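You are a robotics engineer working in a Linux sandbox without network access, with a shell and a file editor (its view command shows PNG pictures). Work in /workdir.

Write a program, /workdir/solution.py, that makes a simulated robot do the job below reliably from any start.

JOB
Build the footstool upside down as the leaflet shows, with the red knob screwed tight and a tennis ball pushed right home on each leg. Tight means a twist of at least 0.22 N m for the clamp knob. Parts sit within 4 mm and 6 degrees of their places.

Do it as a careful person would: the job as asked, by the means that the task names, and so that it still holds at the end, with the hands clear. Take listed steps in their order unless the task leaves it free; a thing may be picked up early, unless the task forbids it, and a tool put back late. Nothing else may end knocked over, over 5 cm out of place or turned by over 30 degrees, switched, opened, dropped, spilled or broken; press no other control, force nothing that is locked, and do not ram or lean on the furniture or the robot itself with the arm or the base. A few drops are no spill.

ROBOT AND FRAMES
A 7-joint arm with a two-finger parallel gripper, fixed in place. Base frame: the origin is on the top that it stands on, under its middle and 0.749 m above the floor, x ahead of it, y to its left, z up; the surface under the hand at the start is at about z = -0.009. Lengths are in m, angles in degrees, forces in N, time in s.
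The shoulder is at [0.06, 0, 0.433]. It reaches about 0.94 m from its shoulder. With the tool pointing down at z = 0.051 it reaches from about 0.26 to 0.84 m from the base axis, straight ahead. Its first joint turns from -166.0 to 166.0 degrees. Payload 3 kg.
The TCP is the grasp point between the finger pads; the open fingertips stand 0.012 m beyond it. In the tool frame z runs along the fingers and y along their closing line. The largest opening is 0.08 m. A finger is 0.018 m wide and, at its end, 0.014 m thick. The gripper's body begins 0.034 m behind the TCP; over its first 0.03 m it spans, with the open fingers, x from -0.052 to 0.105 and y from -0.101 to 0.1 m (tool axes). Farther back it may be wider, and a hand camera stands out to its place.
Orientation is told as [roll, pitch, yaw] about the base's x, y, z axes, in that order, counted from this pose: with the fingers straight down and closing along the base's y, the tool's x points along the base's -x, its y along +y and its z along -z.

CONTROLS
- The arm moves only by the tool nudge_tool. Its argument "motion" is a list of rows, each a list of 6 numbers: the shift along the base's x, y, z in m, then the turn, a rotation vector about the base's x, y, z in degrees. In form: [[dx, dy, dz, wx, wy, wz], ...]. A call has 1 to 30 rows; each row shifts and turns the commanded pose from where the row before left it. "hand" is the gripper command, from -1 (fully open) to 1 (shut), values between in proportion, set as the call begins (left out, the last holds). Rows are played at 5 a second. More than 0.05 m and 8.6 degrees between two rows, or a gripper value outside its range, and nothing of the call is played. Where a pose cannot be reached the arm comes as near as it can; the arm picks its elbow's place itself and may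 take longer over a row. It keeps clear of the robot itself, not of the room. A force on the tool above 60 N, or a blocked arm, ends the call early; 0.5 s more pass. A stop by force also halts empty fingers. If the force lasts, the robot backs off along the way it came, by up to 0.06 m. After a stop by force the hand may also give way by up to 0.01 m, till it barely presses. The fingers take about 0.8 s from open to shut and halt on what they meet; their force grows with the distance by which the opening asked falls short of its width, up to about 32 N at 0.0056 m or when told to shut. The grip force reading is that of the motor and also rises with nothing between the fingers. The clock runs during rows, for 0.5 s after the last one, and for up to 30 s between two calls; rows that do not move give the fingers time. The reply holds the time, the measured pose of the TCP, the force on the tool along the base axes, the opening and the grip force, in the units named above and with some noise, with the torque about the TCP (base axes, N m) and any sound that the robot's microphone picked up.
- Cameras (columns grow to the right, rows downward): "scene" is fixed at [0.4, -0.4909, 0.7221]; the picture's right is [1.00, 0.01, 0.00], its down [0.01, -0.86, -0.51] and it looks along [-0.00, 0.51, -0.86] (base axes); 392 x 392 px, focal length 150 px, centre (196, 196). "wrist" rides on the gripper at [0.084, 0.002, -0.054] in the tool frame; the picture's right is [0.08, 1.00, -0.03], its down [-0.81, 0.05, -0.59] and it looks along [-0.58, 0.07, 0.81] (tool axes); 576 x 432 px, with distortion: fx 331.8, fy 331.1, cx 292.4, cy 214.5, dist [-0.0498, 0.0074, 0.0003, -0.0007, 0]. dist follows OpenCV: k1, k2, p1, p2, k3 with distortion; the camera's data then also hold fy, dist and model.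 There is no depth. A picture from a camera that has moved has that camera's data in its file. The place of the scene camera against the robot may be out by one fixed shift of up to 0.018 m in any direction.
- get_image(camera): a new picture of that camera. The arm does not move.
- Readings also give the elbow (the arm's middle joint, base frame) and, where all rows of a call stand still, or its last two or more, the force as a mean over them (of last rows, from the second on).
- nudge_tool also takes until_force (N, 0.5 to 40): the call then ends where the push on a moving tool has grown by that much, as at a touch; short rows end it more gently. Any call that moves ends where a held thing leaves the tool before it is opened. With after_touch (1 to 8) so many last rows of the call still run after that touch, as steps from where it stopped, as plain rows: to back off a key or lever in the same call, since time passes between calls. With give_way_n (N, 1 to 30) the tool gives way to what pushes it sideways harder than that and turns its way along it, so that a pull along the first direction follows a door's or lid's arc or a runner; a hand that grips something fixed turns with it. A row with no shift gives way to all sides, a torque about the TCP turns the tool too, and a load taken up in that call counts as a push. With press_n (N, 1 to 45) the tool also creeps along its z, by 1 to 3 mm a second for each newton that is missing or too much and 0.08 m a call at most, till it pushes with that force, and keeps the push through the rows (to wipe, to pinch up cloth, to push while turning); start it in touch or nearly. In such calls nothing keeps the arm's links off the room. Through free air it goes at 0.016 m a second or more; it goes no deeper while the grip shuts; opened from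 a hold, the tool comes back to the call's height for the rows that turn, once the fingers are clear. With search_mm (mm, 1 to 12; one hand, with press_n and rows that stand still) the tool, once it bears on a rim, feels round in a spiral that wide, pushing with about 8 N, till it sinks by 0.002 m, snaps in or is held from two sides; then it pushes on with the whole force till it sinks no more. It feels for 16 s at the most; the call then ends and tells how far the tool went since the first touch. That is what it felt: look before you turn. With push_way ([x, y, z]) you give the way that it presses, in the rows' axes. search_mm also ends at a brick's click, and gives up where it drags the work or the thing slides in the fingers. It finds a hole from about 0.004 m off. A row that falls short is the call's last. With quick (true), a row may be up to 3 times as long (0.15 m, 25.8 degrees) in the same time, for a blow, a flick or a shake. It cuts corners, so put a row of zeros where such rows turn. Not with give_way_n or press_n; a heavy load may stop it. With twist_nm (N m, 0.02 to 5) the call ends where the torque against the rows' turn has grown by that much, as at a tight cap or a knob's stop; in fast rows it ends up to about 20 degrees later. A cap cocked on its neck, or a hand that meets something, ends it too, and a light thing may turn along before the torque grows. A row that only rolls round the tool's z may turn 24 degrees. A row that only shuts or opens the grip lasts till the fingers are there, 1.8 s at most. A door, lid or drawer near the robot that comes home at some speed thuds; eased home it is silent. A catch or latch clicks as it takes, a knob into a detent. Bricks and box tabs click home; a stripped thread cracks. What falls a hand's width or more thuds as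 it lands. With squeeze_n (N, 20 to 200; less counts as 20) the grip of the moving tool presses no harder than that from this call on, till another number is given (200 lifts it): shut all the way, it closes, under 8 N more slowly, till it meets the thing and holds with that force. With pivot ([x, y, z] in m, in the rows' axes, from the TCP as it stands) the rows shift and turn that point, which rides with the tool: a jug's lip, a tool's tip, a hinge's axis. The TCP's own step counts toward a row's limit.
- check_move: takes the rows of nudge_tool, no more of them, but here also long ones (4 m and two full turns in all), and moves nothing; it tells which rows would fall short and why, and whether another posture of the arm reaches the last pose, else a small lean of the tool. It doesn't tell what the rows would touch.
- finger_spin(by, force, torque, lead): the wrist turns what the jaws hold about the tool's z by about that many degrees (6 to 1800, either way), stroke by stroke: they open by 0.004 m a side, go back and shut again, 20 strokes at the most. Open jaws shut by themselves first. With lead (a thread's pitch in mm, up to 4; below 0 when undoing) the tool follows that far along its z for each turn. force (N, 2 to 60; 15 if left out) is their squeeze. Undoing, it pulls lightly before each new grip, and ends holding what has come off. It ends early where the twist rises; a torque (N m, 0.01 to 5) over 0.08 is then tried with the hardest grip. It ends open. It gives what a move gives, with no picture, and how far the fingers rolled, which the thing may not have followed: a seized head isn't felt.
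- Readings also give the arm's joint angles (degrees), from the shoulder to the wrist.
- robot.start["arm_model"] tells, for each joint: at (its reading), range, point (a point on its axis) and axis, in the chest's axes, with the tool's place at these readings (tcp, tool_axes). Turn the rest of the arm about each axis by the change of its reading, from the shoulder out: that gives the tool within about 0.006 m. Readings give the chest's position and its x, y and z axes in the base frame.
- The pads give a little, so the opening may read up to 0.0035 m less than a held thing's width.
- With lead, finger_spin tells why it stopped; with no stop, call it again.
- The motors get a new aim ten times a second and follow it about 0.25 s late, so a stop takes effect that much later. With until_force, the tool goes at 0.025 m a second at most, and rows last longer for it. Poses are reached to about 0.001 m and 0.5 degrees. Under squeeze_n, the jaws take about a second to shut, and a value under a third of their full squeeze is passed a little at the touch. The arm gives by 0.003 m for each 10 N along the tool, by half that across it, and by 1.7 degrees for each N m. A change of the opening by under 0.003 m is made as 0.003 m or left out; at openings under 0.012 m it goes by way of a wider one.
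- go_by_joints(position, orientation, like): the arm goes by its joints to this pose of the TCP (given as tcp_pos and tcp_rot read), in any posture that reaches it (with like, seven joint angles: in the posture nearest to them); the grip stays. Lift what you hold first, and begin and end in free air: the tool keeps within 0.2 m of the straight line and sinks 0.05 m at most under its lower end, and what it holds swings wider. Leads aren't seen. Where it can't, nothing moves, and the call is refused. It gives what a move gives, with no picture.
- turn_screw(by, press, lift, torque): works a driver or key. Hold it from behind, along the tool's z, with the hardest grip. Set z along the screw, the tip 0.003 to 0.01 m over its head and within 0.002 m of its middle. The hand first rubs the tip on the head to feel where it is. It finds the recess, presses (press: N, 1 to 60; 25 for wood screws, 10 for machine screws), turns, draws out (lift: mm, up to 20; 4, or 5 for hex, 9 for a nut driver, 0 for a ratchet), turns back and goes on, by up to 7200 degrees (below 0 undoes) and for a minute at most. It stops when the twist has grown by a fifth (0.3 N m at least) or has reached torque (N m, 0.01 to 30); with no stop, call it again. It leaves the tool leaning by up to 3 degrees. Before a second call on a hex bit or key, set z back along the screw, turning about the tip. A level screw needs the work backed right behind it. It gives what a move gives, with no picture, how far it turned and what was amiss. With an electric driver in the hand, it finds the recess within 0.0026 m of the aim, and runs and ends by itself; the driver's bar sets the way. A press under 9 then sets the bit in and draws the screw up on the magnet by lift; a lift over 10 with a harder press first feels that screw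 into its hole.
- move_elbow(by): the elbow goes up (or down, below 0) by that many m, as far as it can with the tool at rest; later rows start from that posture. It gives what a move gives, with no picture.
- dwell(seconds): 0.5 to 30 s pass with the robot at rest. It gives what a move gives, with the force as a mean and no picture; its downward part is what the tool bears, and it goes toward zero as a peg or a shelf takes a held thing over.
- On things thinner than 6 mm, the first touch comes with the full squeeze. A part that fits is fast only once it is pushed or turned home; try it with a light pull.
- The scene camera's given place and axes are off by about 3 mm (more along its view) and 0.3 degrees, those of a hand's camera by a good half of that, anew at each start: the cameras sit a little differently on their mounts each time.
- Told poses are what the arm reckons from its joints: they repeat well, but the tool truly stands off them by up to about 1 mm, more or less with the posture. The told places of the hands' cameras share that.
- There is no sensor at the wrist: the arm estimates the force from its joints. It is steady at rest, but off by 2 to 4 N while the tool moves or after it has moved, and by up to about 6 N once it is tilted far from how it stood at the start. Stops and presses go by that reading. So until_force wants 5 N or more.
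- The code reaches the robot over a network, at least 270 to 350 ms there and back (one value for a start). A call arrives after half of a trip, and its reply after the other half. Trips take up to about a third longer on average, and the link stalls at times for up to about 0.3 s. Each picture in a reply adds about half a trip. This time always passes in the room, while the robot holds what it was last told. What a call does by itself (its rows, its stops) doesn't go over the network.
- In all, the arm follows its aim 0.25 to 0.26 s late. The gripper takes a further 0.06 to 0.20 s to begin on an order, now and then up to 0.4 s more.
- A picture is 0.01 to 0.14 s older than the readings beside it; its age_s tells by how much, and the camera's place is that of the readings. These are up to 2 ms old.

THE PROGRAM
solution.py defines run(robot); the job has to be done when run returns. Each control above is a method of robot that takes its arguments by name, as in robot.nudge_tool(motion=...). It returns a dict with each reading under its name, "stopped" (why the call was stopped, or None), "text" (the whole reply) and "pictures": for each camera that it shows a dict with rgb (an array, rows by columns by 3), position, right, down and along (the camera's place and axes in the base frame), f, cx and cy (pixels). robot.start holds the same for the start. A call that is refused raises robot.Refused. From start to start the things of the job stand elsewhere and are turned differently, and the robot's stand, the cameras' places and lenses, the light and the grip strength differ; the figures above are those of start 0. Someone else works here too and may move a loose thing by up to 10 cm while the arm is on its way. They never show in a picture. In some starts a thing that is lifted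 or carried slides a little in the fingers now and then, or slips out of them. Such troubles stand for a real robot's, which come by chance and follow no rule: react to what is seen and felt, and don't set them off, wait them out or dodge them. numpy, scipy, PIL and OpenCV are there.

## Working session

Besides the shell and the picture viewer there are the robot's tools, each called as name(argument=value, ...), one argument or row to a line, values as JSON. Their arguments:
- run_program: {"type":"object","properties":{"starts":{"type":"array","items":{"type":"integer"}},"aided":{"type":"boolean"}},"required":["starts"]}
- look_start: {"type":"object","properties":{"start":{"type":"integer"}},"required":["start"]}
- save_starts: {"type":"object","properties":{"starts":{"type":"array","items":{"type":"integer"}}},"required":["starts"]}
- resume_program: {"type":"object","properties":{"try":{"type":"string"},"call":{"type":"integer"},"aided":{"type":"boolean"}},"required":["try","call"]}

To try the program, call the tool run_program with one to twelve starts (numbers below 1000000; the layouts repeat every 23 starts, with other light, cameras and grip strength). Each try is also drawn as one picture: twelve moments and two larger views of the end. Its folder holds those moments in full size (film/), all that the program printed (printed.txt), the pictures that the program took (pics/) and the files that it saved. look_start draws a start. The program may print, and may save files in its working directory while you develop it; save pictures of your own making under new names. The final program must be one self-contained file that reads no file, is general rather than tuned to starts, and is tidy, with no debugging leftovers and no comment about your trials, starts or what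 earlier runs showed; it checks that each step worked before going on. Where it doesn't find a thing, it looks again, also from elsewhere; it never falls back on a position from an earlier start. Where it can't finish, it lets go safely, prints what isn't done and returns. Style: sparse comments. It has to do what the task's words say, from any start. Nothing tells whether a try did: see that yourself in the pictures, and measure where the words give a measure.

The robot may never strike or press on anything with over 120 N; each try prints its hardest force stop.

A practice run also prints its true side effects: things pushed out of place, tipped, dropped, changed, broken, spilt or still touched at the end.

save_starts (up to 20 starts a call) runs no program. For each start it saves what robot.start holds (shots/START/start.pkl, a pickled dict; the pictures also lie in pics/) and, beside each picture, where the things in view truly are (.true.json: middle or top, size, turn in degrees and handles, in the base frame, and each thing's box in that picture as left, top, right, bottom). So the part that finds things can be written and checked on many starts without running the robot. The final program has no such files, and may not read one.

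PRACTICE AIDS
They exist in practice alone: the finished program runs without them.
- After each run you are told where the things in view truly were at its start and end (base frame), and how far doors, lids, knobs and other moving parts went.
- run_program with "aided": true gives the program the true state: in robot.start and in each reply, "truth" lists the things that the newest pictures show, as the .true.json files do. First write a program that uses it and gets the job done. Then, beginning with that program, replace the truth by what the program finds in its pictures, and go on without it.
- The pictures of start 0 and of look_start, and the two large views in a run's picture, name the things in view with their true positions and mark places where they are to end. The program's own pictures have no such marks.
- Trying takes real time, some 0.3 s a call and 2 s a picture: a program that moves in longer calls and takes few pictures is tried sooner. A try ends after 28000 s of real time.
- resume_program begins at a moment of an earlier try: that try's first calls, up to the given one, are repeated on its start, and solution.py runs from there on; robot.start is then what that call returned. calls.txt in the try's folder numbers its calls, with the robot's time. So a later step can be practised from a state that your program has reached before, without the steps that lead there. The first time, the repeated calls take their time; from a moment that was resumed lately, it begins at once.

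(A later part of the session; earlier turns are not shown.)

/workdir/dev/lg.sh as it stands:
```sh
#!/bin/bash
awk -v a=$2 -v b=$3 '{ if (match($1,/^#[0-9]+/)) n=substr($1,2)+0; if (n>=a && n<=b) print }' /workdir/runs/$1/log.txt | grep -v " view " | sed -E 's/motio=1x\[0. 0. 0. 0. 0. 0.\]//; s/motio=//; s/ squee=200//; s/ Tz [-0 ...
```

run_program(
  starts=[38,231,236,300,301,302,303,304,305,306],
  aided=true,
)

```text
start 38: the program ran to its end; ended at 1094 s after 469 calls; force stops 2, the hardest at 107 N; side effects: none; picture: runs/060_start38/film.png
truly, at the start (base frame, m): footstool leg middle [0.624, 0.096, 0.081], turned -76.0 degrees; footstool leg middle [0.165, -0.416, 0.081], turned 30.0 degrees; footstool leg middle [0.578, 0.043, 0.081], turned -1.0 degrees; footstool leg middle [0.11, -0.46, 0.081], turned -173.0 degrees; cross brace middle [0.064, -0.308, 0.009], turned 132.0 degrees; tennis ball middle [0.548, 0.137, 0.032], turned -170.0 degrees; tennis ball middle [0.481, 0.063, 0.032], turned 143.0 degrees; tennis ball middle [0.473, 0.204, 0.032], turned 118.0 degrees; tennis ball middle [0.406, 0.129, 0.032], turned 121.0 degrees; tennis ball tray middle [0.503, 0.11, 0.011], turned -132.0 degrees; footstool leaflet middle [0.686, -0.067, 0.123], turned -135.0 degrees; footstool seat middle [0.315, -0.117, 0.065], turned -136.0 degrees
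truly, at the end (base frame, m): footstool leg middle [0.413, -0.146, 0.101], turned -92.0 degrees; footstool leg middle [0.341, -0.038, 0.101], turned 114.0 degrees; footstool leg middle [0.233, -0.11, 0.101], turned -139.0 degrees; cross brace middle [0.323, -0.128, 0.114], turned -146.0 degrees; tennis ball middle [0.413, -0.146, 0.156], turned -175.0 degrees; tennis ball middle [0.234, -0.11, 0.156], turned 157.0 degrees; tennis ball middle [0.305, -0.218, 0.156], turned 61.0 degrees; tennis ball middle [0.341, -0.038, 0.156], turned 104.0 degrees; clamp knob middle [0.323, -0.128, 0.133], turned -152.0 degrees; footstool seat middle [0.323, -0.128, 0.065], turned -146.0 degrees; footstool leaflet middle [0.688, -0.066, 0.123], turned -135.0 degrees; tennis ball tray middle [0.503, 0.109, 0.011], turned -132.0 degrees

start 231: the program ran to its end; ended at 1038 s after 445 calls; force stops 0; side effects: none; picture: runs/060_start231/film.png
truly, at the start (base frame, m): footstool leg middle [0.415, 0.46, 0.081], turned -80.0 degrees; footstool leg middle [0.343, -0.223, 0.081], turned -151.0 degrees; footstool leg middle [0.415, 0.39, 0.081], turned 158.0 degrees; footstool leg middle [0.342, -0.293, 0.081], turned -135.0 degrees; cross brace middle [0.223, -0.21, 0.009], turned 93.0 degrees; tennis ball middle [0.33, 0.44, 0.032], turned 114.0 degrees; tennis ball middle [0.33, 0.341, 0.032], turned 152.0 degrees; tennis ball middle [0.23, 0.44, 0.032], turned 132.0 degrees; tennis ball middle [0.23, 0.341, 0.032], turned 83.0 degrees; clamp knob middle [0.426, -0.181, 0.009], turned 150.0 degrees; footstool leaflet middle [0.569, 0.393, 0.125], turned -93.0 degrees; tennis ball tray middle [0.315, 0.39, 0.012], turned -90.0 degrees; footstool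 seat middle [0.314, 0.12, 0.066], turned -108.0 degrees
truly, at the end (base frame, m): footstool leg middle [0.428, 0.178, 0.101], turned -78.0 degrees; footstool leg middle [0.304, 0.218, 0.101], turned -38.0 degrees; footstool leg middle [0.386, 0.054, 0.101], turned 89.0 degrees; footstool leg middle [0.264, 0.095, 0.101], turned -64.0 degrees; cross brace middle [0.345, 0.137, 0.114], turned 162.0 degrees; tennis ball middle [0.428, 0.178, 0.156], turned 66.0 degrees; tennis ball middle [0.264, 0.095, 0.156], turned 94.0 degrees; tennis ball middle [0.386, 0.054, 0.156], turned 104.0 degrees; tennis ball middle [0.304, 0.218, 0.156], turned 44.0 degrees; clamp knob middle [0.345, 0.136, 0.133], turned -1.0 degrees; footstool seat middle [0.345, 0.136, 0.066], turned -108.0 degrees; footstool leaflet middle [0.57, 0.394, 0.125], turned -93.0 degrees; tennis ball tray middle [0.315, 0.39, 0.012], turned -90.0 degrees

start 236: the program ran to its end; ended at 844 s after 327 calls; force stops 0; side effects: none; picture: runs/060_start236/film.png
truly, at the start (base frame, m): footstool leg middle [0.79, 0.207, 0.073], turned -20.0 degrees; footstool leg middle [0.09, 0.245, 0.073], turned 108.0 degrees; footstool leg middle [0.725, 0.206, 0.073], turned 135.0 degrees; footstool leg middle [0.061, 0.274, 0.073], turned 98.0 degrees; cross brace middle [0.18, 0.341, 0.006], turned -143.0 degrees; tennis ball middle [0.771, 0.285, 0.027], turned 9.0 degrees; tennis ball middle [0.678, 0.284, 0.027], turned 89.0 degrees; tennis ball middle [0.769, 0.377, 0.027], turned -175.0 degrees; tennis ball middle [0.677, 0.376, 0.027], turned 140.0 degrees; clamp knob middle [0.19, 0.207, 0.009], turned -42.0 degrees; brace tray middle [0.164, 0.318, 0.009], turned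 148.0 degrees; footstool seat middle [0.457, 0.267, 0.059], turned -118.0 degrees
truly, at the end (base frame, m): footstool leg middle [0.538, 0.292, 0.091], turned 41.0 degrees; footstool leg middle [0.433, 0.35, 0.091], turned 19.0 degrees; footstool leg middle [0.481, 0.186, 0.091], turned 116.0 degrees; footstool leg middle [0.375, 0.244, 0.091], turned 50.0 degrees; cross brace middle [0.457, 0.268, 0.103], turned 152.0 degrees; tennis ball middle [0.481, 0.186, 0.142], turned -19.0 degrees; tennis ball middle [0.433, 0.35, 0.142], turned 150.0 degrees; tennis ball middle [0.538, 0.292, 0.142], turned -170.0 degrees; tennis ball middle [0.375, 0.244, 0.142], turned 111.0 degrees; clamp knob middle [0.457, 0.268, 0.121], turned -53.0 degrees; footstool seat middle [0.457, 0.268, 0.059], turned -119.0 degrees; tennis ball tray middle [0.724, 0.298, 0.009], turned -179.0 degrees; footstool leaflet middle [0.735, 0.049, 0.119], turned -176.0 degrees

start 300: the program ran to its end; ended at 1082 s after 501 calls; force stops 0; side effects: none; picture: runs/060_start300/film.png
truly, at the start (base frame, m): footstool leg middle [0.415, 0.46, 0.081], turned -80.0 degrees; footstool leg middle [0.343, -0.223, 0.081], turned -151.0 degrees; footstool leg middle [0.415, 0.39, 0.081], turned 158.0 degrees; footstool leg middle [0.342, -0.293, 0.081], turned -135.0 degrees; cross brace middle [0.223, -0.21, 0.009], turned 93.0 degrees; tennis ball middle [0.33, 0.44, 0.032], turned 114.0 degrees; tennis ball middle [0.33, 0.341, 0.032], turned 152.0 degrees; tennis ball middle [0.23, 0.44, 0.032], turned 132.0 degrees; tennis ball middle [0.23, 0.341, 0.032], turned 83.0 degrees; clamp knob middle [0.426, -0.181, 0.009], turned 150.0 degrees; footstool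 leaflet middle [0.569, 0.393, 0.125], turned -93.0 degrees; tennis ball tray middle [0.315, 0.39, 0.012], turned -90.0 degrees; footstool seat middle [0.314, 0.12, 0.066], turned -108.0 degrees
truly, at the end (base frame, m): footstool leg middle [0.425, 0.174, 0.101], turned -86.0 degrees; footstool leg middle [0.391, 0.049, 0.101], turned 152.0 degrees; footstool leg middle [0.266, 0.083, 0.101], turned -59.0 degrees; cross brace middle [0.345, 0.128, 0.114], turned 165.0 degrees; tennis ball middle [0.425, 0.174, 0.156], turned 50.0 degrees; tennis ball middle [0.266, 0.083, 0.156], turned 146.0 degrees; tennis ball middle [0.391, 0.049, 0.156], turned 107.0 degrees; tennis ball middle [0.3, 0.208, 0.156], turned 18.0 degrees; clamp knob middle [0.345, 0.128, 0.133], turned -20.0 degrees; footstool seat middle [0.345, 0.128, 0.066], turned -105.0 degrees; footstool leaflet middle [0.57, 0.393, 0.125], turned -93.0 degrees; tennis ball tray middle [0.315, 0.39, 0.012], turned -90.0 degrees

start 301: the program ran to its end; ended at 930 s after 361 calls; force stops 0; side effects: none; picture: runs/060_start301/film.png
truly, at the start (base frame, m): footstool leg middle [0.623, 0.098, 0.079], turned 11.0 degrees; footstool leg middle [0.209, -0.381, 0.079], turned 139.0 degrees; footstool leg middle [0.575, 0.047, 0.079], turned -134.0 degrees; footstool leg middle [0.17, -0.439, 0.079], turned -171.0 degrees; cross brace middle [0.09, -0.315, 0.007], turned 67.0 degrees; tennis ball middle [0.548, 0.142, 0.03], turned 94.0 degrees; tennis ball middle [0.479, 0.07, 0.03], turned 7.0 degrees; tennis ball middle [0.511, 0.219, 0.03], turned 88.0 degrees; tennis ball middle [0.407, 0.138, 0.03], turned 89.0 degrees; clamp knob middle [0.261, -0.329, 0.011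], turned -37.0 degrees; tennis ball tray middle [0.503, 0.116, 0.01], turned -134.0 degrees
truly, at the end (base frame, m): footstool leg middle [0.429, -0.16, 0.099], turned -26.0 degrees; footstool leg middle [0.379, -0.041, 0.099], turned -129.0 degrees; footstool leg middle [0.31, -0.21, 0.099], turned 178.0 degrees; footstool leg middle [0.26, -0.091, 0.099], turned -119.0 degrees; cross brace middle [0.345, -0.126, 0.112], turned 113.0 degrees; tennis ball middle [0.429, -0.16, 0.153], turned 86.0 degrees; tennis ball middle [0.26, -0.091, 0.153], turned 29.0 degrees; tennis ball middle [0.31, -0.21, 0.154], turned 41.0 degrees; tennis ball middle [0.379, -0.041, 0.153], turned 62.0 degrees; clamp knob middle [0.345, -0.126, 0.131], turned -122.0 degrees; footstool seat middle [0.345, -0.126, 0.064], turned -157.0 degrees; footstool leaflet middle [0.7, -0.037, 0.118], turned -131.0 degrees; tennis ball tray middle [0.503, 0.115, 0.01], turned -134.0 degrees; brace tray middle [0.127, -0.325, 0.01], turned -124.0 degrees

start 302: the program ran to its end; ended at 864 s after 335 calls; force stops 0; side effects: none; picture: runs/060_start302/film.png
truly, at the start (base frame, m): footstool leg middle [0.636, 0.086, 0.069], turned 47.0 degrees; footstool leg middle [0.36, 0.605, 0.069], turned -112.0 degrees; footstool leg middle [0.606, 0.144, 0.069], turned 9.0 degrees; footstool leg middle [0.321, 0.656, 0.069], turned 119.0 degrees; cross brace middle [0.47, 0.672, 0.002], turned -58.0 degrees; tennis ball middle [0.697, 0.14, 0.023], turned -91.0 degrees; tennis ball middle [0.654, 0.221, 0.023], turned 160.0 degrees; tennis ball middle [0.779, 0.183, 0.023], turned 15.0 degrees; tennis ball middle [0.736, 0.265, 0.023], turned 173.0 degrees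; clamp knob middle [0.386, 0.562, 0.005], turned 3.0 degrees; brace tray middle [0.434, 0.66, 0.004], turned 127.0 degrees; footstool seat middle [0.542, 0.422, 0.054], turned 116.0 degrees
truly, at the end (base frame, m): footstool leg middle [0.621, 0.393, 0.087], turned 53.0 degrees; cross brace middle [0.542, 0.422, 0.099], turned -65.0 degrees; tennis ball middle [0.461, 0.453, 0.138], turned -86.0 degrees; tennis ball middle [0.571, 0.502, 0.138], turned 165.0 degrees; tennis ball middle [0.621, 0.393, 0.138], turned 19.0 degrees; tennis ball middle [0.511, 0.343, 0.138], turned -173.0 degrees; clamp knob middle [0.541, 0.422, 0.117], turned -100.0 degrees; footstool seat middle [0.541, 0.422, 0.054], turned 114.0 degrees; tennis ball tray middle [0.688, 0.187, 0.004], turned 118.0 degrees; footstool leaflet middle [0.492, 0.04, 0.118], turned 121.0 degrees; brace tray middle [0.434, 0.661, 0.004], turned 127.0 degrees

start 303: the program ran to its end; ended at 869 s after 326 calls; force stops 0; side effects: none; picture: runs/060_start303/film.png
truly, at the start (base frame, m): footstool leg middle [0.793, 0.375, 0.077], turned 35.0 degrees; footstool leg middle [0.349, -0.132, 0.077], turned -17.0 degrees; footstool leg middle [0.752, 0.321, 0.077], turned 29.0 degrees; footstool leg middle [0.3, -0.209, 0.077], turned -82.0 degrees; cross brace middle [0.268, -0.062, 0.008], turned -50.0 degrees; tennis ball middle [0.716, 0.409, 0.03], turned 18.0 degrees; tennis ball middle [0.658, 0.332, 0.03], turned 48.0 degrees; tennis ball middle [0.673, 0.477, 0.03], turned 135.0 degrees; tennis ball middle [0.581, 0.39, 0.03], turned -147.0 degrees; clamp knob middle [0.402, -0.106, 0.012], turned 82.0 degrees
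truly, at the end (base frame, m): footstool leg middle [0.547, 0.238, 0.097], turned 82.0 degrees; footstool leg middle [0.47, 0.079, 0.097], turned 77.0 degrees; footstool leg middle [0.428, 0.197, 0.097], turned -15.0 degrees; cross brace middle [0.507, 0.159, 0.109], turned 19.0 degrees; tennis ball middle [0.47, 0.079, 0.149], turned 6.0 degrees; tennis ball middle [0.428, 0.197, 0.15], turned 26.0 degrees; tennis ball middle [0.588, 0.12, 0.149], turned 164.0 degrees; tennis ball middle [0.547, 0.238, 0.149], turned -126.0 degrees; clamp knob middle [0.508, 0.158, 0.128], turned -154.0 degrees; footstool seat middle [0.508, 0.158, 0.063], turned -161.0 degrees; footstool leaflet middle [0.885, 0.229, 0.124], turned -129.0 degrees; tennis ball tray middle [0.675, 0.379, 0.011], turned -127.0 degrees

start 304: the program ran to its end; ended at 922 s after 356 calls; force stops 1, the hardest at 60 N; side effects: none; picture: runs/060_start304/film.png
truly, at the start (base frame, m): footstool leg middle [0.331, 0.624, 0.081], turned -124.0 degrees; footstool leg middle [0.441, 0.026, 0.081], turned 72.0 degrees; footstool leg middle [0.341, 0.555, 0.081], turned -39.0 degrees; footstool leg middle [0.482, -0.03, 0.081], turned 115.0 degrees; cross brace middle [0.325, -0.045, 0.01], turned 133.0 degrees; tennis ball middle [0.25, 0.592, 0.033], turned -131.0 degrees; tennis ball middle [0.265, 0.494, 0.033], turned 37.0 degrees; tennis ball middle [0.171, 0.715, 0.029], turned -88.0 degrees; tennis ball middle [0.167, 0.479, 0.033], turned -168.0 degrees; clamp knob middle [0.403, 0.05, 0.013], turned 66.0 degrees; footstool seat middle [0.306, 0.279, 0.066], turned -116.0 degrees; footstool leaflet middle [0.489, 0.598, 0.125], turned -83.0 degrees; tennis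 ball tray middle [0.243, 0.54, 0.012], turned -82.0 degrees
truly, at the end (base frame, m): footstool leg middle [0.389, 0.308, 0.101], turned -100.0 degrees; footstool leg middle [0.333, 0.193, 0.101], turned -14.0 degrees; footstool leg middle [0.217, 0.249, 0.101], turned -1.0 degrees; cross brace middle [0.302, 0.278, 0.114], turned -116.0 degrees; tennis ball middle [0.333, 0.193, 0.155], turned -107.0 degrees; tennis ball middle [0.217, 0.249, 0.155], turned -49.0 degrees; tennis ball middle [0.389, 0.308, 0.155], turned -103.0 degrees; tennis ball middle [0.273, 0.365, 0.155], turned 146.0 degrees; clamp knob middle [0.303, 0.278, 0.133], turned -83.0 degrees; footstool seat middle [0.303, 0.278, 0.066], turned -116.0 degrees; footstool leaflet middle [0.489, 0.598, 0.125], turned -83.0 degrees; tennis ball tray middle [0.243, 0.54, 0.012], turned -81.0 degrees; brace tray middle [0.361, -0.033, 0.012], turned -53.0 degrees

start 305: the program ran to its end; ended at 1265 s after 530 calls; force stops 0; side effects: fs leg1 on the floor; picture: runs/060_start305/film.png
truly, at the start (base frame, m): footstool leg middle [0.79, 0.207, 0.073], turned -20.0 degrees; footstool leg middle [0.09, 0.245, 0.073], turned 108.0 degrees; footstool leg middle [0.725, 0.206, 0.073], turned 135.0 degrees; footstool leg middle [0.061, 0.274, 0.073], turned 98.0 degrees; cross brace middle [0.179, 0.341, 0.006], turned -143.0 degrees; tennis ball middle [0.77, 0.285, 0.027], turned 9.0 degrees; tennis ball middle [0.678, 0.284, 0.027], turned 89.0 degrees; tennis ball middle [0.769, 0.378, 0.027], turned -175.0 degrees; tennis ball middle [0.676, 0.376, 0.027], turned 140.0 degrees; clamp knob middle [0.19, 0.207, 0.009], turned -42.0 degrees; brace tray middle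 [0.164, 0.318, 0.009], turned 148.0 degrees; footstool seat middle [0.457, 0.268, 0.059], turned -118.0 degrees
truly, at the end (base frame, m): footstool leg middle [0.481, 0.186, 0.091], turned 60.0 degrees; footstool leg middle [0.376, 0.244, 0.091], turned -144.0 degrees; footstool leg middle [0.433, 0.349, 0.091], turned 50.0 degrees; cross brace middle [0.179, 0.341, 0.006], turned -143.0 degrees; tennis ball middle [0.77, 0.285, 0.027], turned 9.0 degrees; tennis ball middle [0.678, 0.284, 0.027], turned 89.0 degrees; tennis ball middle [0.769, 0.378, 0.027], turned -175.0 degrees; tennis ball middle [0.676, 0.376, 0.027], turned 140.0 degrees; clamp knob middle [0.19, 0.207, 0.009], turned -42.0 degrees

start 306: the program ran to its end; ended at 887 s after 368 calls; force stops 0; side effects: none; picture: runs/060_start306/film.png
truly, at the start (base frame, m): footstool leg middle [0.618, 0.115, 0.074], turned -165.0 degrees; footstool leg middle [0.218, -0.381, 0.074], turned 106.0 degrees; footstool leg middle [0.567, 0.069, 0.074], turned 112.0 degrees; footstool leg middle [0.176, -0.436, 0.074], turned 125.0 degrees; cross brace middle [0.1, -0.298, 0.003], turned -37.0 degrees; tennis ball middle [0.547, 0.164, 0.025], turned 126.0 degrees; tennis ball middle [0.473, 0.097, 0.025], turned -100.0 degrees; tennis ball middle [0.48, 0.238, 0.025], turned 80.0 degrees; tennis ball middle [0.406, 0.171, 0.025], turned -43.0 degrees; tennis ball tray middle [0.5, 0.142, 0.005], turned -138.0 degrees; footstool seat middle [0.333, -0.105, 0.059], turned -150.0 degrees; footstool leaflet middle [0.699, -0.02, 0.12], turned -131.0 degrees
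truly, at the end (base frame, m): footstool leg middle [0.448, -0.138, 0.094], turned 156.0 degrees; footstool leg middle [0.383, -0.026, 0.094], turned -172.0 degrees; footstool leg middle [0.336, -0.203, 0.094], turned 84.0 degrees; footstool leg middle [0.271, -0.091, 0.094], turned 177.0 degrees; cross brace middle [0.359, -0.114, 0.107], turned 30.0 degrees; tennis ball middle [0.448, -0.138, 0.148], turned 86.0 degrees; tennis ball middle [0.271, -0.091, 0.148], turned -149.0 degrees; tennis ball middle [0.336, -0.203, 0.148], turned -49.0 degrees; tennis ball middle [0.383, -0.027, 0.148], turned -43.0 degrees; clamp knob middle [0.359, -0.115, 0.126], turned 94.0 degrees; footstool seat middle [0.359, -0.115, 0.059], turned -150.0 degrees; footstool leaflet middle [0.699, -0.02, 0.12], turned -131.0 degrees; tennis ball tray middle [0.5, 0.142, 0.005], turned -137.0 degrees; brace tray middle [0.138, -0.322, 0.005], turned -127.0 degrees
```

```bash
cd /workdir/dev; python3 ev.py 060 | cut -c1-260 | head -80; cat ../runs/060_start305/printed.txt
```

```text
== 060_start231 #53 findseat; #88 got leg tilt 0.0/0 pitch 30; #295 TIGHT False [0.38, 0.29, 0.23, 0.1, 0.26, 0.23, 0.29]; #328 TIGHT True [0.42, 0.4]; #367 got ball tilt 0.0/0 pitch 30; #445 The footstool is built.
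== 060_start236 #50 got leg tilt 0.0/0 pitch 20 x2; #155 got knob tilt 0.0/4 pitch -20; #218 TIGHT True [0.25, 0.49, 0.62]; #327 The footstool is built.
== 060_start300 #54 findseat; #89 got leg tilt 0.0/0 pitch 30; #293 TIGHT False [0.27, 0.36, 0.22, 0.25, 0.28, 0.19, 0.27]; #378 TIGHT True [0.22, 0.31, 0.26, 0.16, 0.25, 0.35]; #417 got ball tilt 0.0/0 pitch 40; #426 findseat; #501 The footstool is built.
== 060_start301 #52 findseat; #86 got leg tilt 0.0/0 pitch 30; #240 TIGHT True [0.25, 0.44, 0.49]; #280 got ball tilt 0.0/0 pitch 30; #361 The footstool is built.
== 060_start302 #225 TIGHT True [0.29, 0.51, 0.71]; #335 The footstool is built.
== 060_start303 #212 TIGHT True [0.39, 0.66]; #326 The footstool is built.
== 060_start304 #54 REAL SLIP; #239 TIGHT True [0.36, 0.3, 0.34]; #295 FORCE 60; #356 The footstool is built.
== 060_start305 #53 got leg tilt 0.0/0 pitch 21; #63 stuck x6; #112 the leg is not in its place.; #150 the leg is nowhere to be seen.; #165 got leg tilt 0.0/0 pitch 21; #254 the leg is nowhere to be seen. x8; #530 Not done: leg 4, brace, knob, ball 1, ball 2, 
== 060_start306 #53 findseat; #88 got leg tilt 0.0/0 pitch 30; #254 TIGHT True [0.2, 0.32, 0.54, 0.4]; #291 got ball tilt 0.0/0 pitch 30; #368 The footstool is built.
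== 060_start38 #52 findseat; #86 got leg tilt 0.0/0 pitch 30; #108 REAL SLIP; #205 FORCE 80; #251 TIGHT False [0.06, 0.02, 0.06]; #258 FORCE 107; #305 TIGHT False [-0.03, 0.05, -0.0]; #353 TIGHT True [0.28, 0.38, 0.54]; #392 got ball tilt 0.0/0 pitch 30; #469 
```

View /workdir/runs/060_start305/film.png

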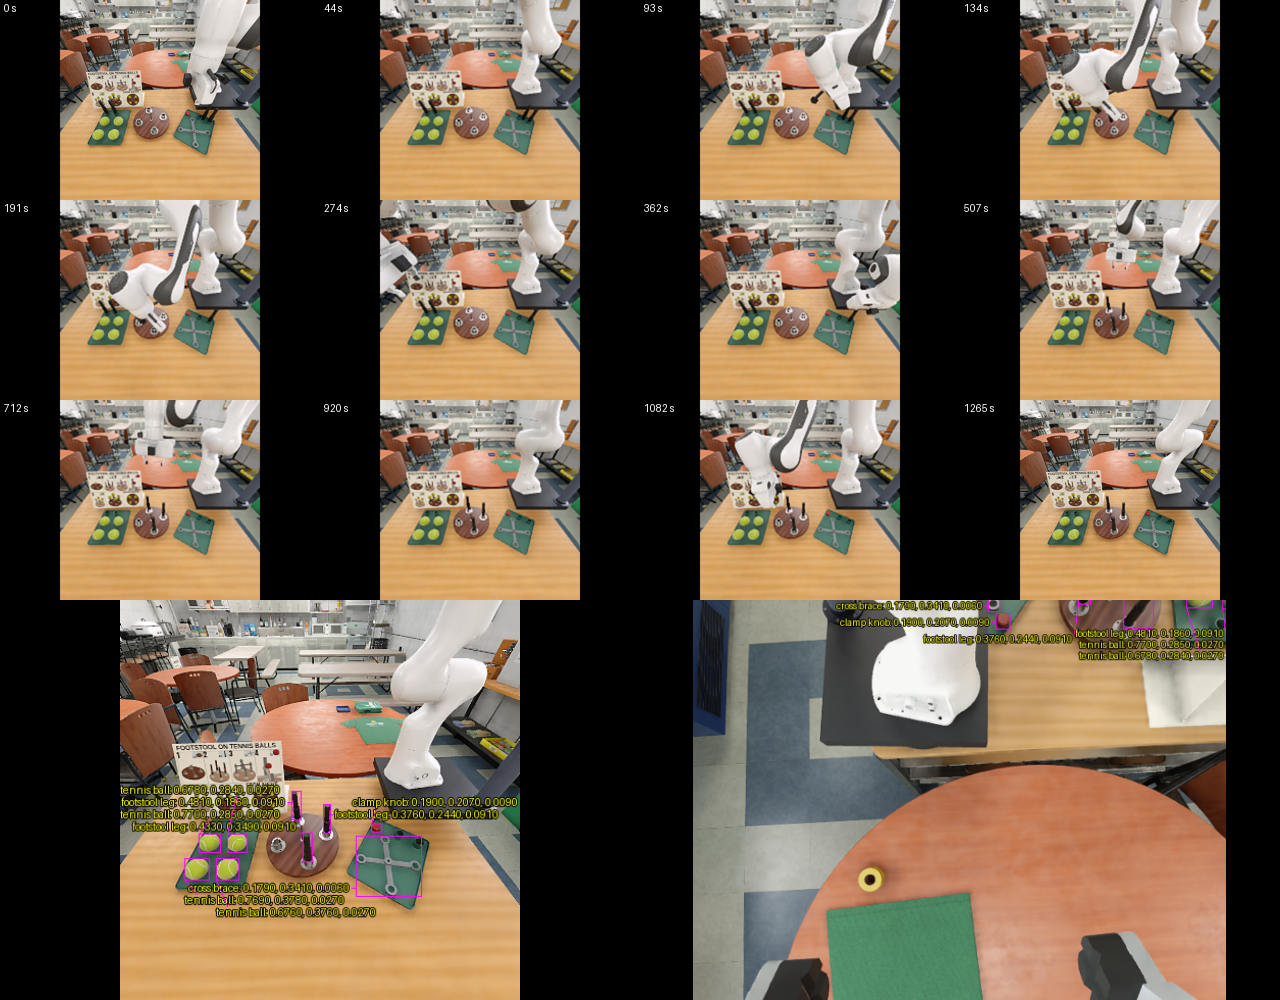

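```bash
cd /workdir/dev && ./lg.sh 060_start305 44 115 200 | head -130
```

```text
 #45 go_by [76 -4 -24 152 19 58 -156] -> [222.3 289.9 250.3] [0. -29.9 -165.3] F [-0.4 0.9 0.9] gap 80.0 
 FOUND leg [88.6 246.6 -1.3] s0.79 tool [-0.8 -1.9 0.5] tilt 0.0/0
 FOUND leg [60.6 276.4 -1.9] s0.77 tool [0.5 -2.4 0.5] tilt 0.0/0
 FOUND knob [188.9 207.9 -4.3] s0.95 tool [0.6 -1.1 2.8] tilt 0.0/0
 #47 nudge hand=0.05 -> [222.3 289.9 250.3] [0. -29.8 -165. ] F [-0.3 1. 0.9] gap 38.2 
 #48 go_by [126 -4 -38 168 -28 34 -14] -> [75.8 262.4 178.6] [0. 20. 128.5] F [1.9 1.3 0.3] gap 38.2 
 #50 nudge 1x[-0.6 -0.7 0.1 ] -> [75.2 262. 178.7] [0. 20. 128.5] F [0.9 0.9 -0.7] gap 38.2 
 #51 nudge 16x[13. -16.5 -57.7 ] until=8 -> [88.4 245.7 121. ] [-0.1 20.1 128.4] F [0.3 0.5 -0.2] gap 38.2 
 #52 nudge hand=1.0 squee=36 -> [88.4 245.8 121.1] [-0.1 20.1 128.4] F [1.6 0.5 -1.6] gap 17.4 
 #53 nudge 7x[0. 0. 65. ] -> [88.4 246.1 186.3] [0. 20. 128.4] F [0.2 0.5 -1.6] gap 17.4 
 GOT leg [88.6 246.6 -1.3] s0.79 tool [36.3 -4.6 13.3] tilt 0.0/0
 #54 nudge 13x[175.4 91.5 29.2 1.6 -7.8 -45.5] -> [263.6 337.1 214.9] [-8.4 21.5 79.9] F [0.7 -0.5 0.1] gap 17.4 
 #55 go_by [80 7 -16 145 -16 47 -5] -> [263.9 337. 215.7] [-8.3 21.4 80. ] F [1.6 0.7 -1.3] gap 17.4 
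 #56 nudge 13x[171.2 12.3 2.2 5. 6. -43.3] -> [435.7 348.8 217. ] [0. 21. 39.6] F [-1.4 0.2 -1.2] gap 17.4 
 #57 go_by [41 23 2 118 1 59 3] -> [434.6 349.5 217.1] [0.2 21.2 39.7] F [0.1 0.7 -0.7] gap 17.4 
 SEAT True seat [457.4 267.4 -5.6] s1.00 tool [-0.3 -0.7 0.9] tilt 0.0/0
 HELD leg [433.8 349.3 93.5] s0.83 tool [-3.4 0.4 0. ] tilt 0.3/1
 #59 nudge 1x[-1.2 0.1 -14.5 0. 0. 0.1] -> [434. 349.1 202.7] [-0.1 21. 39.5] F [-1.6 0. -1.4] gap 17.4 
 #60 nudge 29x[0. 0. -70.5 ] until=8 -> [434.3 349.5 166.5] [-0.3 20.9 39.5] F [-0.6 1. 0.3] gap 17.4 row 18: 
 #61 nudge 8x[0. 0. 0. ] press=12 -> [435. 350.2 166.4] [-0.3 21.2 39.5] F [-1.2 0.8 10.8] gap 17.4 
 #62 nudge 14x[0. 0. -34.2 ] until=8 -> [435.9 351.5 166.2] [-0.1 21. 39.5] F [-0.2 1. 0.7] gap 17.4 row 3: 
 #63 nudge 8x[0. 0. 0. ] press=12 -> [437.5 352.6 165.8] [-0.3 21.3 39.5] F [0.1 -0.4 12.8] gap 17.4 
 STUCK leg [437.2 351.5 42.2] s0.83 tool [-5.8 -0.3 0.5] tilt 0.5/4
 #64 nudge 5x[0. 0. 40. ] -> [435.5 351.6 201.1] [-0.2 21.3 39.5] F [0. 0.7 -1.9] gap 17.4 
 #65 nudge 2x[19.9 -28.4 1.7 0.4 -0.2 0. ] -> [456.3 323.4 202.7] [-0.1 20.5 39.5] F [0.6 0.7 -1.3] gap 17.4 
 #66 nudge 26x[0. 0. -62.5 ] until=6 -> [456. 322.7 140.5] [-0.1 20.6 39.5] F [-1. 0.2 0. ] gap 17.4 
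 #67 nudge 7x[0. 0. 65.7 ] -> [455.6 323.1 206.1] [-0.1 20.5 39.5] F [0.1 0.8 -0.1] gap 17.4 
 #68 nudge 2x[-21.7 26.2 -2.8 0. 0. -0.1] -> [434.1 349. 203.7] [-0.1 20.6 39.5] F [-0.5 -0.8 -1.8] gap 17.4 
 #69 nudge 29x[0. 0. -71.2 ] until=8 -> [434.7 349.4 166.3] [-0.1 20.7 39.5] F [-0.1 0.3 0.3] gap 17.4 row 18: 
 #70 nudge 8x[0. 0. 0. ] press=12 -> [435.2 350.1 166.2] [-0.2 21. 39.5] F [-1.7 0.2 11.4] gap 17.4 
 #71 nudge 14x[0. 0. -33.7 ] until=8 -> [436.6 352. 165.7] [-0.2 20.8 39.5] F [-0.8 0.4 0. ] gap 17.4 row 4: 
 #72 nudge 8x[0. 0. 0. ] press=12 -> [437.3 352.9 165.7] [-0.3 21. 39.4] F [-1.3 1.1 11.8] gap 17.4 
 STUCK leg [437.5 352.2 41.8] s0.83 tool [-7.6 0.2 0.3] tilt 0.3/6
 #73 nudge 5x[0. 0. 40.5 ] -> [436.4 352. 200.7] [-0.3 21. 39.5] F [-0.4 0.7 -1.6] gap 17.4 
 #74 nudge 1x[0.4 -0.1 2.5 0.3 0.1 -0.1] -> [436.5 352.1 203.3] [-0.3 21. 39.5] F [0.5 1.5 -1.7] gap 17.4 
 #75 nudge 29x[0. 0. -70.8 ] until=8 -> [437.4 352.3 165.5] [0.1 20.6 39.6] F [0.3 1.5 0.6] gap 17.4 row 18: 
 #76 nudge 8x[0. 0. 0. ] press=12 -> [437.6 352.7 165.4] [0. 20.8 39.5] F [-0.2 0.7 9.4] gap 17.4 
 #77 nudge 14x[0. 0. -32.9 ] until=8 -> [437.6 352.5 165.3] [0. 20.9 39.5] F [-0.6 0.5 1.9] gap 17.4 row 3: 
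 #78 nudge 8x[0. 0. 0. ] press=12 -> [437.8 352.8 165.3] [0. 21. 39.5] F [-0.7 0.4 10.6] gap 17.4 
 STUCK leg [437.6 352.6 41.4] s0.83 tool [-9.3 0.2 0. ] tilt 0.1/6
 #79 nudge 5x[0. 0. 40.9 ] -> [436.5 351.7 201.9] [0. 20.9 39.5] F [-1. 0.1 0.2] gap 17.4 
 #80 nudge 1x[-5.8 -4.9 1.3 ] -> [431.3 347.3 203.6] [0. 20.9 39.5] F [0.8 -0.3 -1.8] gap 17.4 
 #81 nudge 29x[0. 0. -71.1 ] until=8 -> [431.8 347.3 166.1] [0. 20.9 39.5] F [0.4 0.5 -0.4] gap 17.4 row 18: 
 #82 nudge 8x[0. 0. 0. ] press=12 -> [432.3 347.7 166.1] [0. 21.1 39.5] F [1.9 0.7 10.3] gap 17.4 
 #83 nudge 14x[0. 0. -33.6 ] until=8 -> [432.5 347.3 165.8] [0. 20.9 39.5] F [0.4 1.6 -0.5] gap 17.4 row 3: 
 #84 nudge 8x[0. 0. 0. ] press=12 -> [432.7 347.7 165.8] [0. 21. 39.5] F [0.2 0.5 10.4] gap 17.4 
 STUCK leg [432.5 347.5 41.9] s0.83 tool [-10.1 -0.5 0.3] tilt 0.1/8
 #85 nudge 5x[0. 0. 40.4 ] -> [430.9 346.2 201.5] [0. 20.9 39.5] F [0.5 0.4 -0.4] gap 17.4 
 #86 nudge 1x[0.9 5.5 1.7 ] -> [431.9 352. 203.1] [0. 21. 39.6] F [0.5 0.6 -0.4] gap 17.4 
 #87 nudge 29x[0. 0. -70.6 ] until=8 -> [432.6 353. 165.5] [0. 20.8 39.5] F [-1.4 0.9 -0.8] gap 17.4 row 18: 
 #88 nudge 8x[0. 0. 0. ] press=12 -> [433.7 353.5 165.6] [0.1 21.1 39.6] F [-1.1 0.8 10.6] gap 17.4 
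 #89 nudge 14x[0. 0. -33.1 ] until=8 -> [433.4 353.3 165.4] [0.1 20.8 39.5] F [1.1 2.1 1.9] gap 17.4 row 3: 
 #90 nudge 8x[0. 0. 0. ] press=12 -> [433.8 353.6 165.3] [0.1 21.1 39.6] F [0. 1.1 11.9] gap 17.4 
 STUCK leg [433.3 353.4 41.4] s0.83 tool [-11.5 -0.4 0.2] tilt 0.2/9
 #91 nudge 5x[0. 0. 40.9 ] -> [431.9 352.7 201.2] [0. 20.9 39.5] F [-0.2 2.1 -1.5] gap 17.4 
 #92 nudge 1x[3.7 -5.6 2. -0. 0. 0.1] -> [435.9 347. 203.2] [0. 20.9 39.5] F [-1.3 -0.8 -1.8] gap 17.4 
 #93 nudge 29x[0. 0. -70.7 ] until=8 -> [435.9 347. 165.3] [0. 20.9 39.5] F [0.9 0.1 0.1] gap 17.4 row 18: 
 #94 nudge 8x[0. 0. 0. ] press=12 -> [436.8 347.9 165.4] [0. 21.2 39.5] F [-1.5 0.4 10.3] gap 17.4 
 #95 nudge 14x[0. 0. -32.9 ] until=8 -> [438.6 349.5 164.7] [0. 20.9 39.5] F [-0.9 -0.1 0.5] gap 17.4 row 3: 
 #96 nudge 8x[0. 0. 0. ] press=12 -> [439.3 350.2 164.4] [0. 21.3 39.5] F [-1.3 -0.7 10.7] gap 17.4 
 STUCK leg [438.6 349.6 40.5] s0.83 tool [-13.7 -0.2 0.3] tilt 0.4/12
 #97 nudge 5x[0. 0. 41.8 ] -> [438. 349.6 201.3] [0. 21.3 39.5] F [-2. 1.1 -1.6] gap 17.4 
 #98 nudge 1x[1.9 4.9 1.9 0.2 -0.3 -0. ] -> [439.9 354.6 203.4] [0. 20.5 39.6] F [-0.6 0.3 -2.4] gap 17.4 
 #99 nudge 29x[0. 0. -70.9 ] until=8 -> [440.2 354.1 164. ] [0. 20.6 39.5] F [0.4 1.2 0.3] gap 17.4 row 19: 
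 #100 nudge 8x[0. 0. 0. ] press=12 -> [441.3 355.3 163.6] [-0.1 20.8 39.5] F [-0.5 0.9 11.3] gap 17.4 
 #101 nudge 13x[0. 0. -31.1 ] until=8 -> [443.2 357. 163. ] [0. 20.6 39.5] F [-0.7 0.2 0.1] gap 17.4 row 4: 
 #102 nudge 8x[0. 0. 0. ] press=12 -> [444.4 358.2 162.4] [0. 20.8 39.5] F [-1. 0.8 10.1] gap 17.4 
 LETGO leg [444.5 358.3 38.5] s0.83 tool [-17.2 -0. 0.2] tilt 0.1/14
 #103 nudge hand=0.05 -> [444.3 358.1 162.4] [0. 20.7 39.5] F [-0.5 0. 0.7] gap 38.4 
 #104 nudge 5x[-0.1 -0.1 82. ] -> [442.8 356.7 239.4] [0. 20.7 39.5] F [0.4 0.6 -0.1] gap 38.4 
 SEAT True seat [457.3 267.6 -5.6] s1.00 tool [-0.3 -0.5 0.9] tilt 0.0/0
 #106 go_by [41 -1 0 139 0 42 -19] -> [426. 317.5 315.4] [-0.1 -0.1 60.2] F [0.1 0.4 0.2] gap 38.4 
 #108 go_by [42 8 0 127 0 45 -153] -> [460.6 366.5 314.8] [0. 0.2 -165.1] F [-0.4 -0.7 -1.6] gap 38.4 
 #110 go_by [86 16 -35 129 3 45 -26] -> [394.5 384.8 250.3] [-3.3 10.3 74.8] F [0. 1.1 -0.3] gap 38.4 
 #111 go_by [131 25 -72 131 6 46 101] -> [352.8 417.3 291.4] [-0.1 -19.8 -45. ] F [0.8 0.5 -1.3] gap 38.4 
 SEAT True seat [458.3 267.1 -5.6] s1.00 tool [-1.1 0.3 1.4] tilt 0.0/0
PRINT Setback: the leg is not in its place.
 #113 nudge 4x[-10.3 11.1 58.4 ] -> [341.7 428.6 349.1] [-0.2 -19.7 -44.8] F [1.3 1.4 -0.3] gap 38.4 
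STEP leg 0 at #113 cpu 29
 #114 nudge hand=-1.0 -> [341.9 428.5 349.2] [0.1 -20. -45. ] F [0.4 1.1 0.2] gap 79.7 
 #115 go_by [92 10 -41 134 -1 47 59] -> [375.9 366.7 272. ] [-10.4 -1.4 -7.1] F [-1.1 1.4 0.1] gap 79.7 
```

```bash
cd /workdir/dev && ./lg.sh 060_start38 196 262 210 | grep -v "0. 0. 0. 0. 0. -3" | head -90
```

```text
 SEAT True seat [347.2 -133.4 -0.2] s0.99 tool [0.8 0.3 -2.9] tilt 0.0/0
 INSPECT knob 0 6.5
 #197 go_by [-25 -9 0 171 0 18 -69] -> [347.4 -133.5 211.5] [0. 0.3 44.3] F [-0.2 1.1 0.9] gap 50.8 
 #198 nudge 3x[0. 0. -60. 0. 0. 0.2] -> [347.1 -133.1 150.9] [0. 0.3 44.3] F [1. 0.9 0.1] gap 50.8 
 #199 finge by=540 force=20 torqu=0.2 lead=0.1 -> [345.7 -132.9 150.3] [0. -0.5 -136.6] F [1.6 -0.2 1.9] gap 50.6 [540.0, 4] [17 10 -30 167 42 7 82]
 SEAT True seat [345.7 -132.9 -0.2] s1.00 tool [-0.9 -1. -2.9] tilt 0.0/0
 #201 nudge 1x[-0. 0. 1.2 0.3 -0.4 0. ] -> [345.6 -133.1 151.4] [0. 0.2 -136.6] F [1.5 0.1 0.3] gap 50.6 
 #202 finge by=540 force=20 torqu=0.2 lead=0.1 -> [340. -131.4 150.9] [-0.2 0.2 -137.6] F [1.2 0.8 0.4] gap 50.6 [540.0, 4] [13 9 -26 167 43 6 81]
 SEAT True seat [339.4 -131.3 -0.2] s0.98 tool [-0.7 -0.2 -2.9] tilt 0.0/0
 #204 nudge 1x[-0.6 0.1 0.6 -0.3 0. -0. ] -> [338.9 -131.2 150.7] [-0.2 0.2 -137.6] F [1.9 0.7 0.5] gap 50.6 
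 #205 finge by=540 force=20 torqu=0.2 lead=0.1 -> [332.9 -129. 151.6] [-0.2 0. -158.2] F [-0.8 1.8 -1.3] gap 32.2 passed its limit at 80 N (the readings are fr [171.0, 2] [18 9 -30 168 46 6 100]
 #206 nudge hand=-0.275 -> [333.3 -128.7 150.9] [-0.1 0.1 -157.8] F [1.4 1.4 0.9] gap 51.1 
 #207 nudge 5x[0.4 0.3 98.2 ] -> [333.3 -128. 249.4] [0. 0.2 -157.8] F [-0.2 -1.1 -0.4] gap 51.1 
 SEAT True seat [335. -128.1 -0.2] s1.00 tool [-0.1 0.1 -2.9] tilt 0.0/0
 INSPECT knob 0 4.0
 #209 go_by [72 46 -93 136 51 72 99] -> [479. -126.7 297.6] [-9.9 -5.3 -154.2] F [-0.2 1.5 1.7] gap 51.1 
 #210 go_by [52 25 -87 106 26 74 115] -> [583.4 -243.9 478.4] [-0.1 0.1 -157.9] F [1.8 1.3 -0.3] gap 51.1 
 #211 go_by [32 15 -65 123 16 61 70] -> [508.5 -263.4 335.7] [-8.9 2.1 -113.5] F [0.5 0.1 2.1] gap 51.1 
 #212 go_by [13 6 -43 139 7 48 26] -> [444.1 -224.7 260.2] [-5.4 10.3 -62.3] F [1. -1. 1.8] gap 51.1 
 #213 go_by [-26 -13 1 172 -12 22 -62] -> [334.8 -127.3 217.5] [0. 4.8 48.8] F [2.5 -0.4 -1.1] gap 51.1 
 #214 nudge 4x[0. 0. -73.4 3.8 -3.3 0. ] -> [335.3 -127.5 143.8] [0. -0.1 48.8] F [1.6 -0.7 1.7] gap 51.1 
 #215 nudge hand=1.0 squee=30 -> [335.2 -127.5 143.8] [0. -0.1 48.8] F [1.6 -0.6 2.3] gap 32.7 
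 #224 nudge hand=-0.275 -> [335.4 -127.9 143.7] [0. -0.1 24.6] F [0.7 0.5 1.4] gap 50.6 
 SEAT True seat [333.9 -128.2 -0.2] s1.00 tool [1.1 0.3 -2.9] tilt 0.0/0
 #226 nudge 5x[-1.6 -0.3 0.6 -0.1 0.1 24.1] -> [333. -128.1 141.9] [0. 0. 48.8] F [1.9 0.5 -0.4] gap 50.6 
 #227 nudge 1x[0.9 -0.1 2.4 0. 0. -0.1] -> [334.4 -128.1 144.7] [0. 0. 48.7] F [0.9 1.3 -0.4] gap 50.6 
 #228 nudge hand=1.0 squee=30 -> [334.3 -128.2 144.5] [0.1 0. 48.7] F [2. 0.6 -0.3] gap 33.1 
 #237 nudge hand=-0.275 -> [334.3 -128.3 144.4] [0.1 0.1 24.5] F [1.5 -0.9 0.1] gap 51.3 
 SEAT True seat [333.8 -128.2 -0.2] s0.99 tool [1.2 0.3 -2.9] tilt 0.0/0
 #239 nudge 5x[-0.6 0.1 -0.1 -0. -0.1 24.2] -> [333.9 -128.4 141.3] [-0.2 -0.2 48.7] F [0.7 0.2 -0.4] gap 51.3 
 #240 nudge 1x[-0.1 0.2 3. -0. 0.3 -0. ] -> [334.2 -128. 145. ] [0.2 0.2 48.7] F [-0.2 0.7 0.3] gap 51.3 
 #241 nudge hand=1.0 squee=30 -> [334.1 -128.2 144.8] [0.2 0.2 48.6] F [-0.3 1.3 0.4] gap 33.4 
 #250 nudge hand=-0.275 -> [334.1 -128.2 144.6] [0.1 0.1 24.7] F [1.7 2.2 0.1] gap 51.3 
 #251 nudge 6x[-0.1 0.1 105.1 ] -> [333.4 -129.7 247. ] [0.1 0.1 24.7] F [1. 0.8 0.6] gap 51.3 
TIGHT False [0.06, 0.02, 0.06]
 #252 go_by [-25 -17 0 154 0 43 -50] -> [420.8 -171.1 327.4] [0.1 0.1 24.8] F [0.3 -0.6 0.5] gap 51.3 
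 #253 go_by [-20 -10 -6 171 0 25 12] -> [333.5 -128.2 211.4] [0.2 5. -38.3] F [2.2 -0.5 1.9] gap 51.3 
 #254 nudge 3x[-0. -0. -60. -3.1 -3.9 0. ] -> [333.7 -128. 151.8] [0.1 0.2 -38.2] F [0.3 -0.1 1. ] gap 51.3 
 #255 finge by=540 force=20 torqu=0.2 lead=0.1 -> [334.1 -128.9 152.5] [-0.2 -0.3 -39.3] F [0.5 0.5 0. ] gap 50.8 [540.0, 5] [-9 6 -11 171 18 3 2]
 SEAT True seat [330. -126.7 -0.2] s1.00 tool [0.3 -1.2 -2.9] tilt 0.0/0
 #257 nudge 1x[-4.1 2.2 -1. 0.3 0.1 -0. ] -> [329.5 -126.4 151.2] [-0.2 -0.3 -39.3] F [0.9 -1.1 0.7] gap 50.8 
 #258 finge by=540 force=20 torqu=0.2 lead=0.1 -> [325. -127.2 149.1] [0.5 0.2 -130.2] F [-9.9 0.3 13.9] gap 32.4 passed its limit at 107 N (the readings are f [85.0, 2] [6 8 -18 170 48 3 70]
 #259 nudge hand=-0.275 -> [324.7 -127.4 149.1] [0.5 0.1 -130.1] F [1.4 0.2 -1.2] gap 51.1 
 #260 nudge 6x[-0.3 -0.2 100.7 ] -> [325.5 -126.5 250.4] [0.6 0.2 -129.6] F [2.2 -0.3 -0.3] gap 51.1 
 SEAT True seat [329.4 -131.4 -0.2] s0.99 tool [-0.7 -0.1 -2.9] tilt 0.0/0
 INSPECT knob 0 2.0
 #262 nudge 7x[0. 0. 60. ] -> [325.5 -126.8 310.1] [0.6 0.2 -129.5] F [-0.3 1.9 -0.4] gap 51.1 
```

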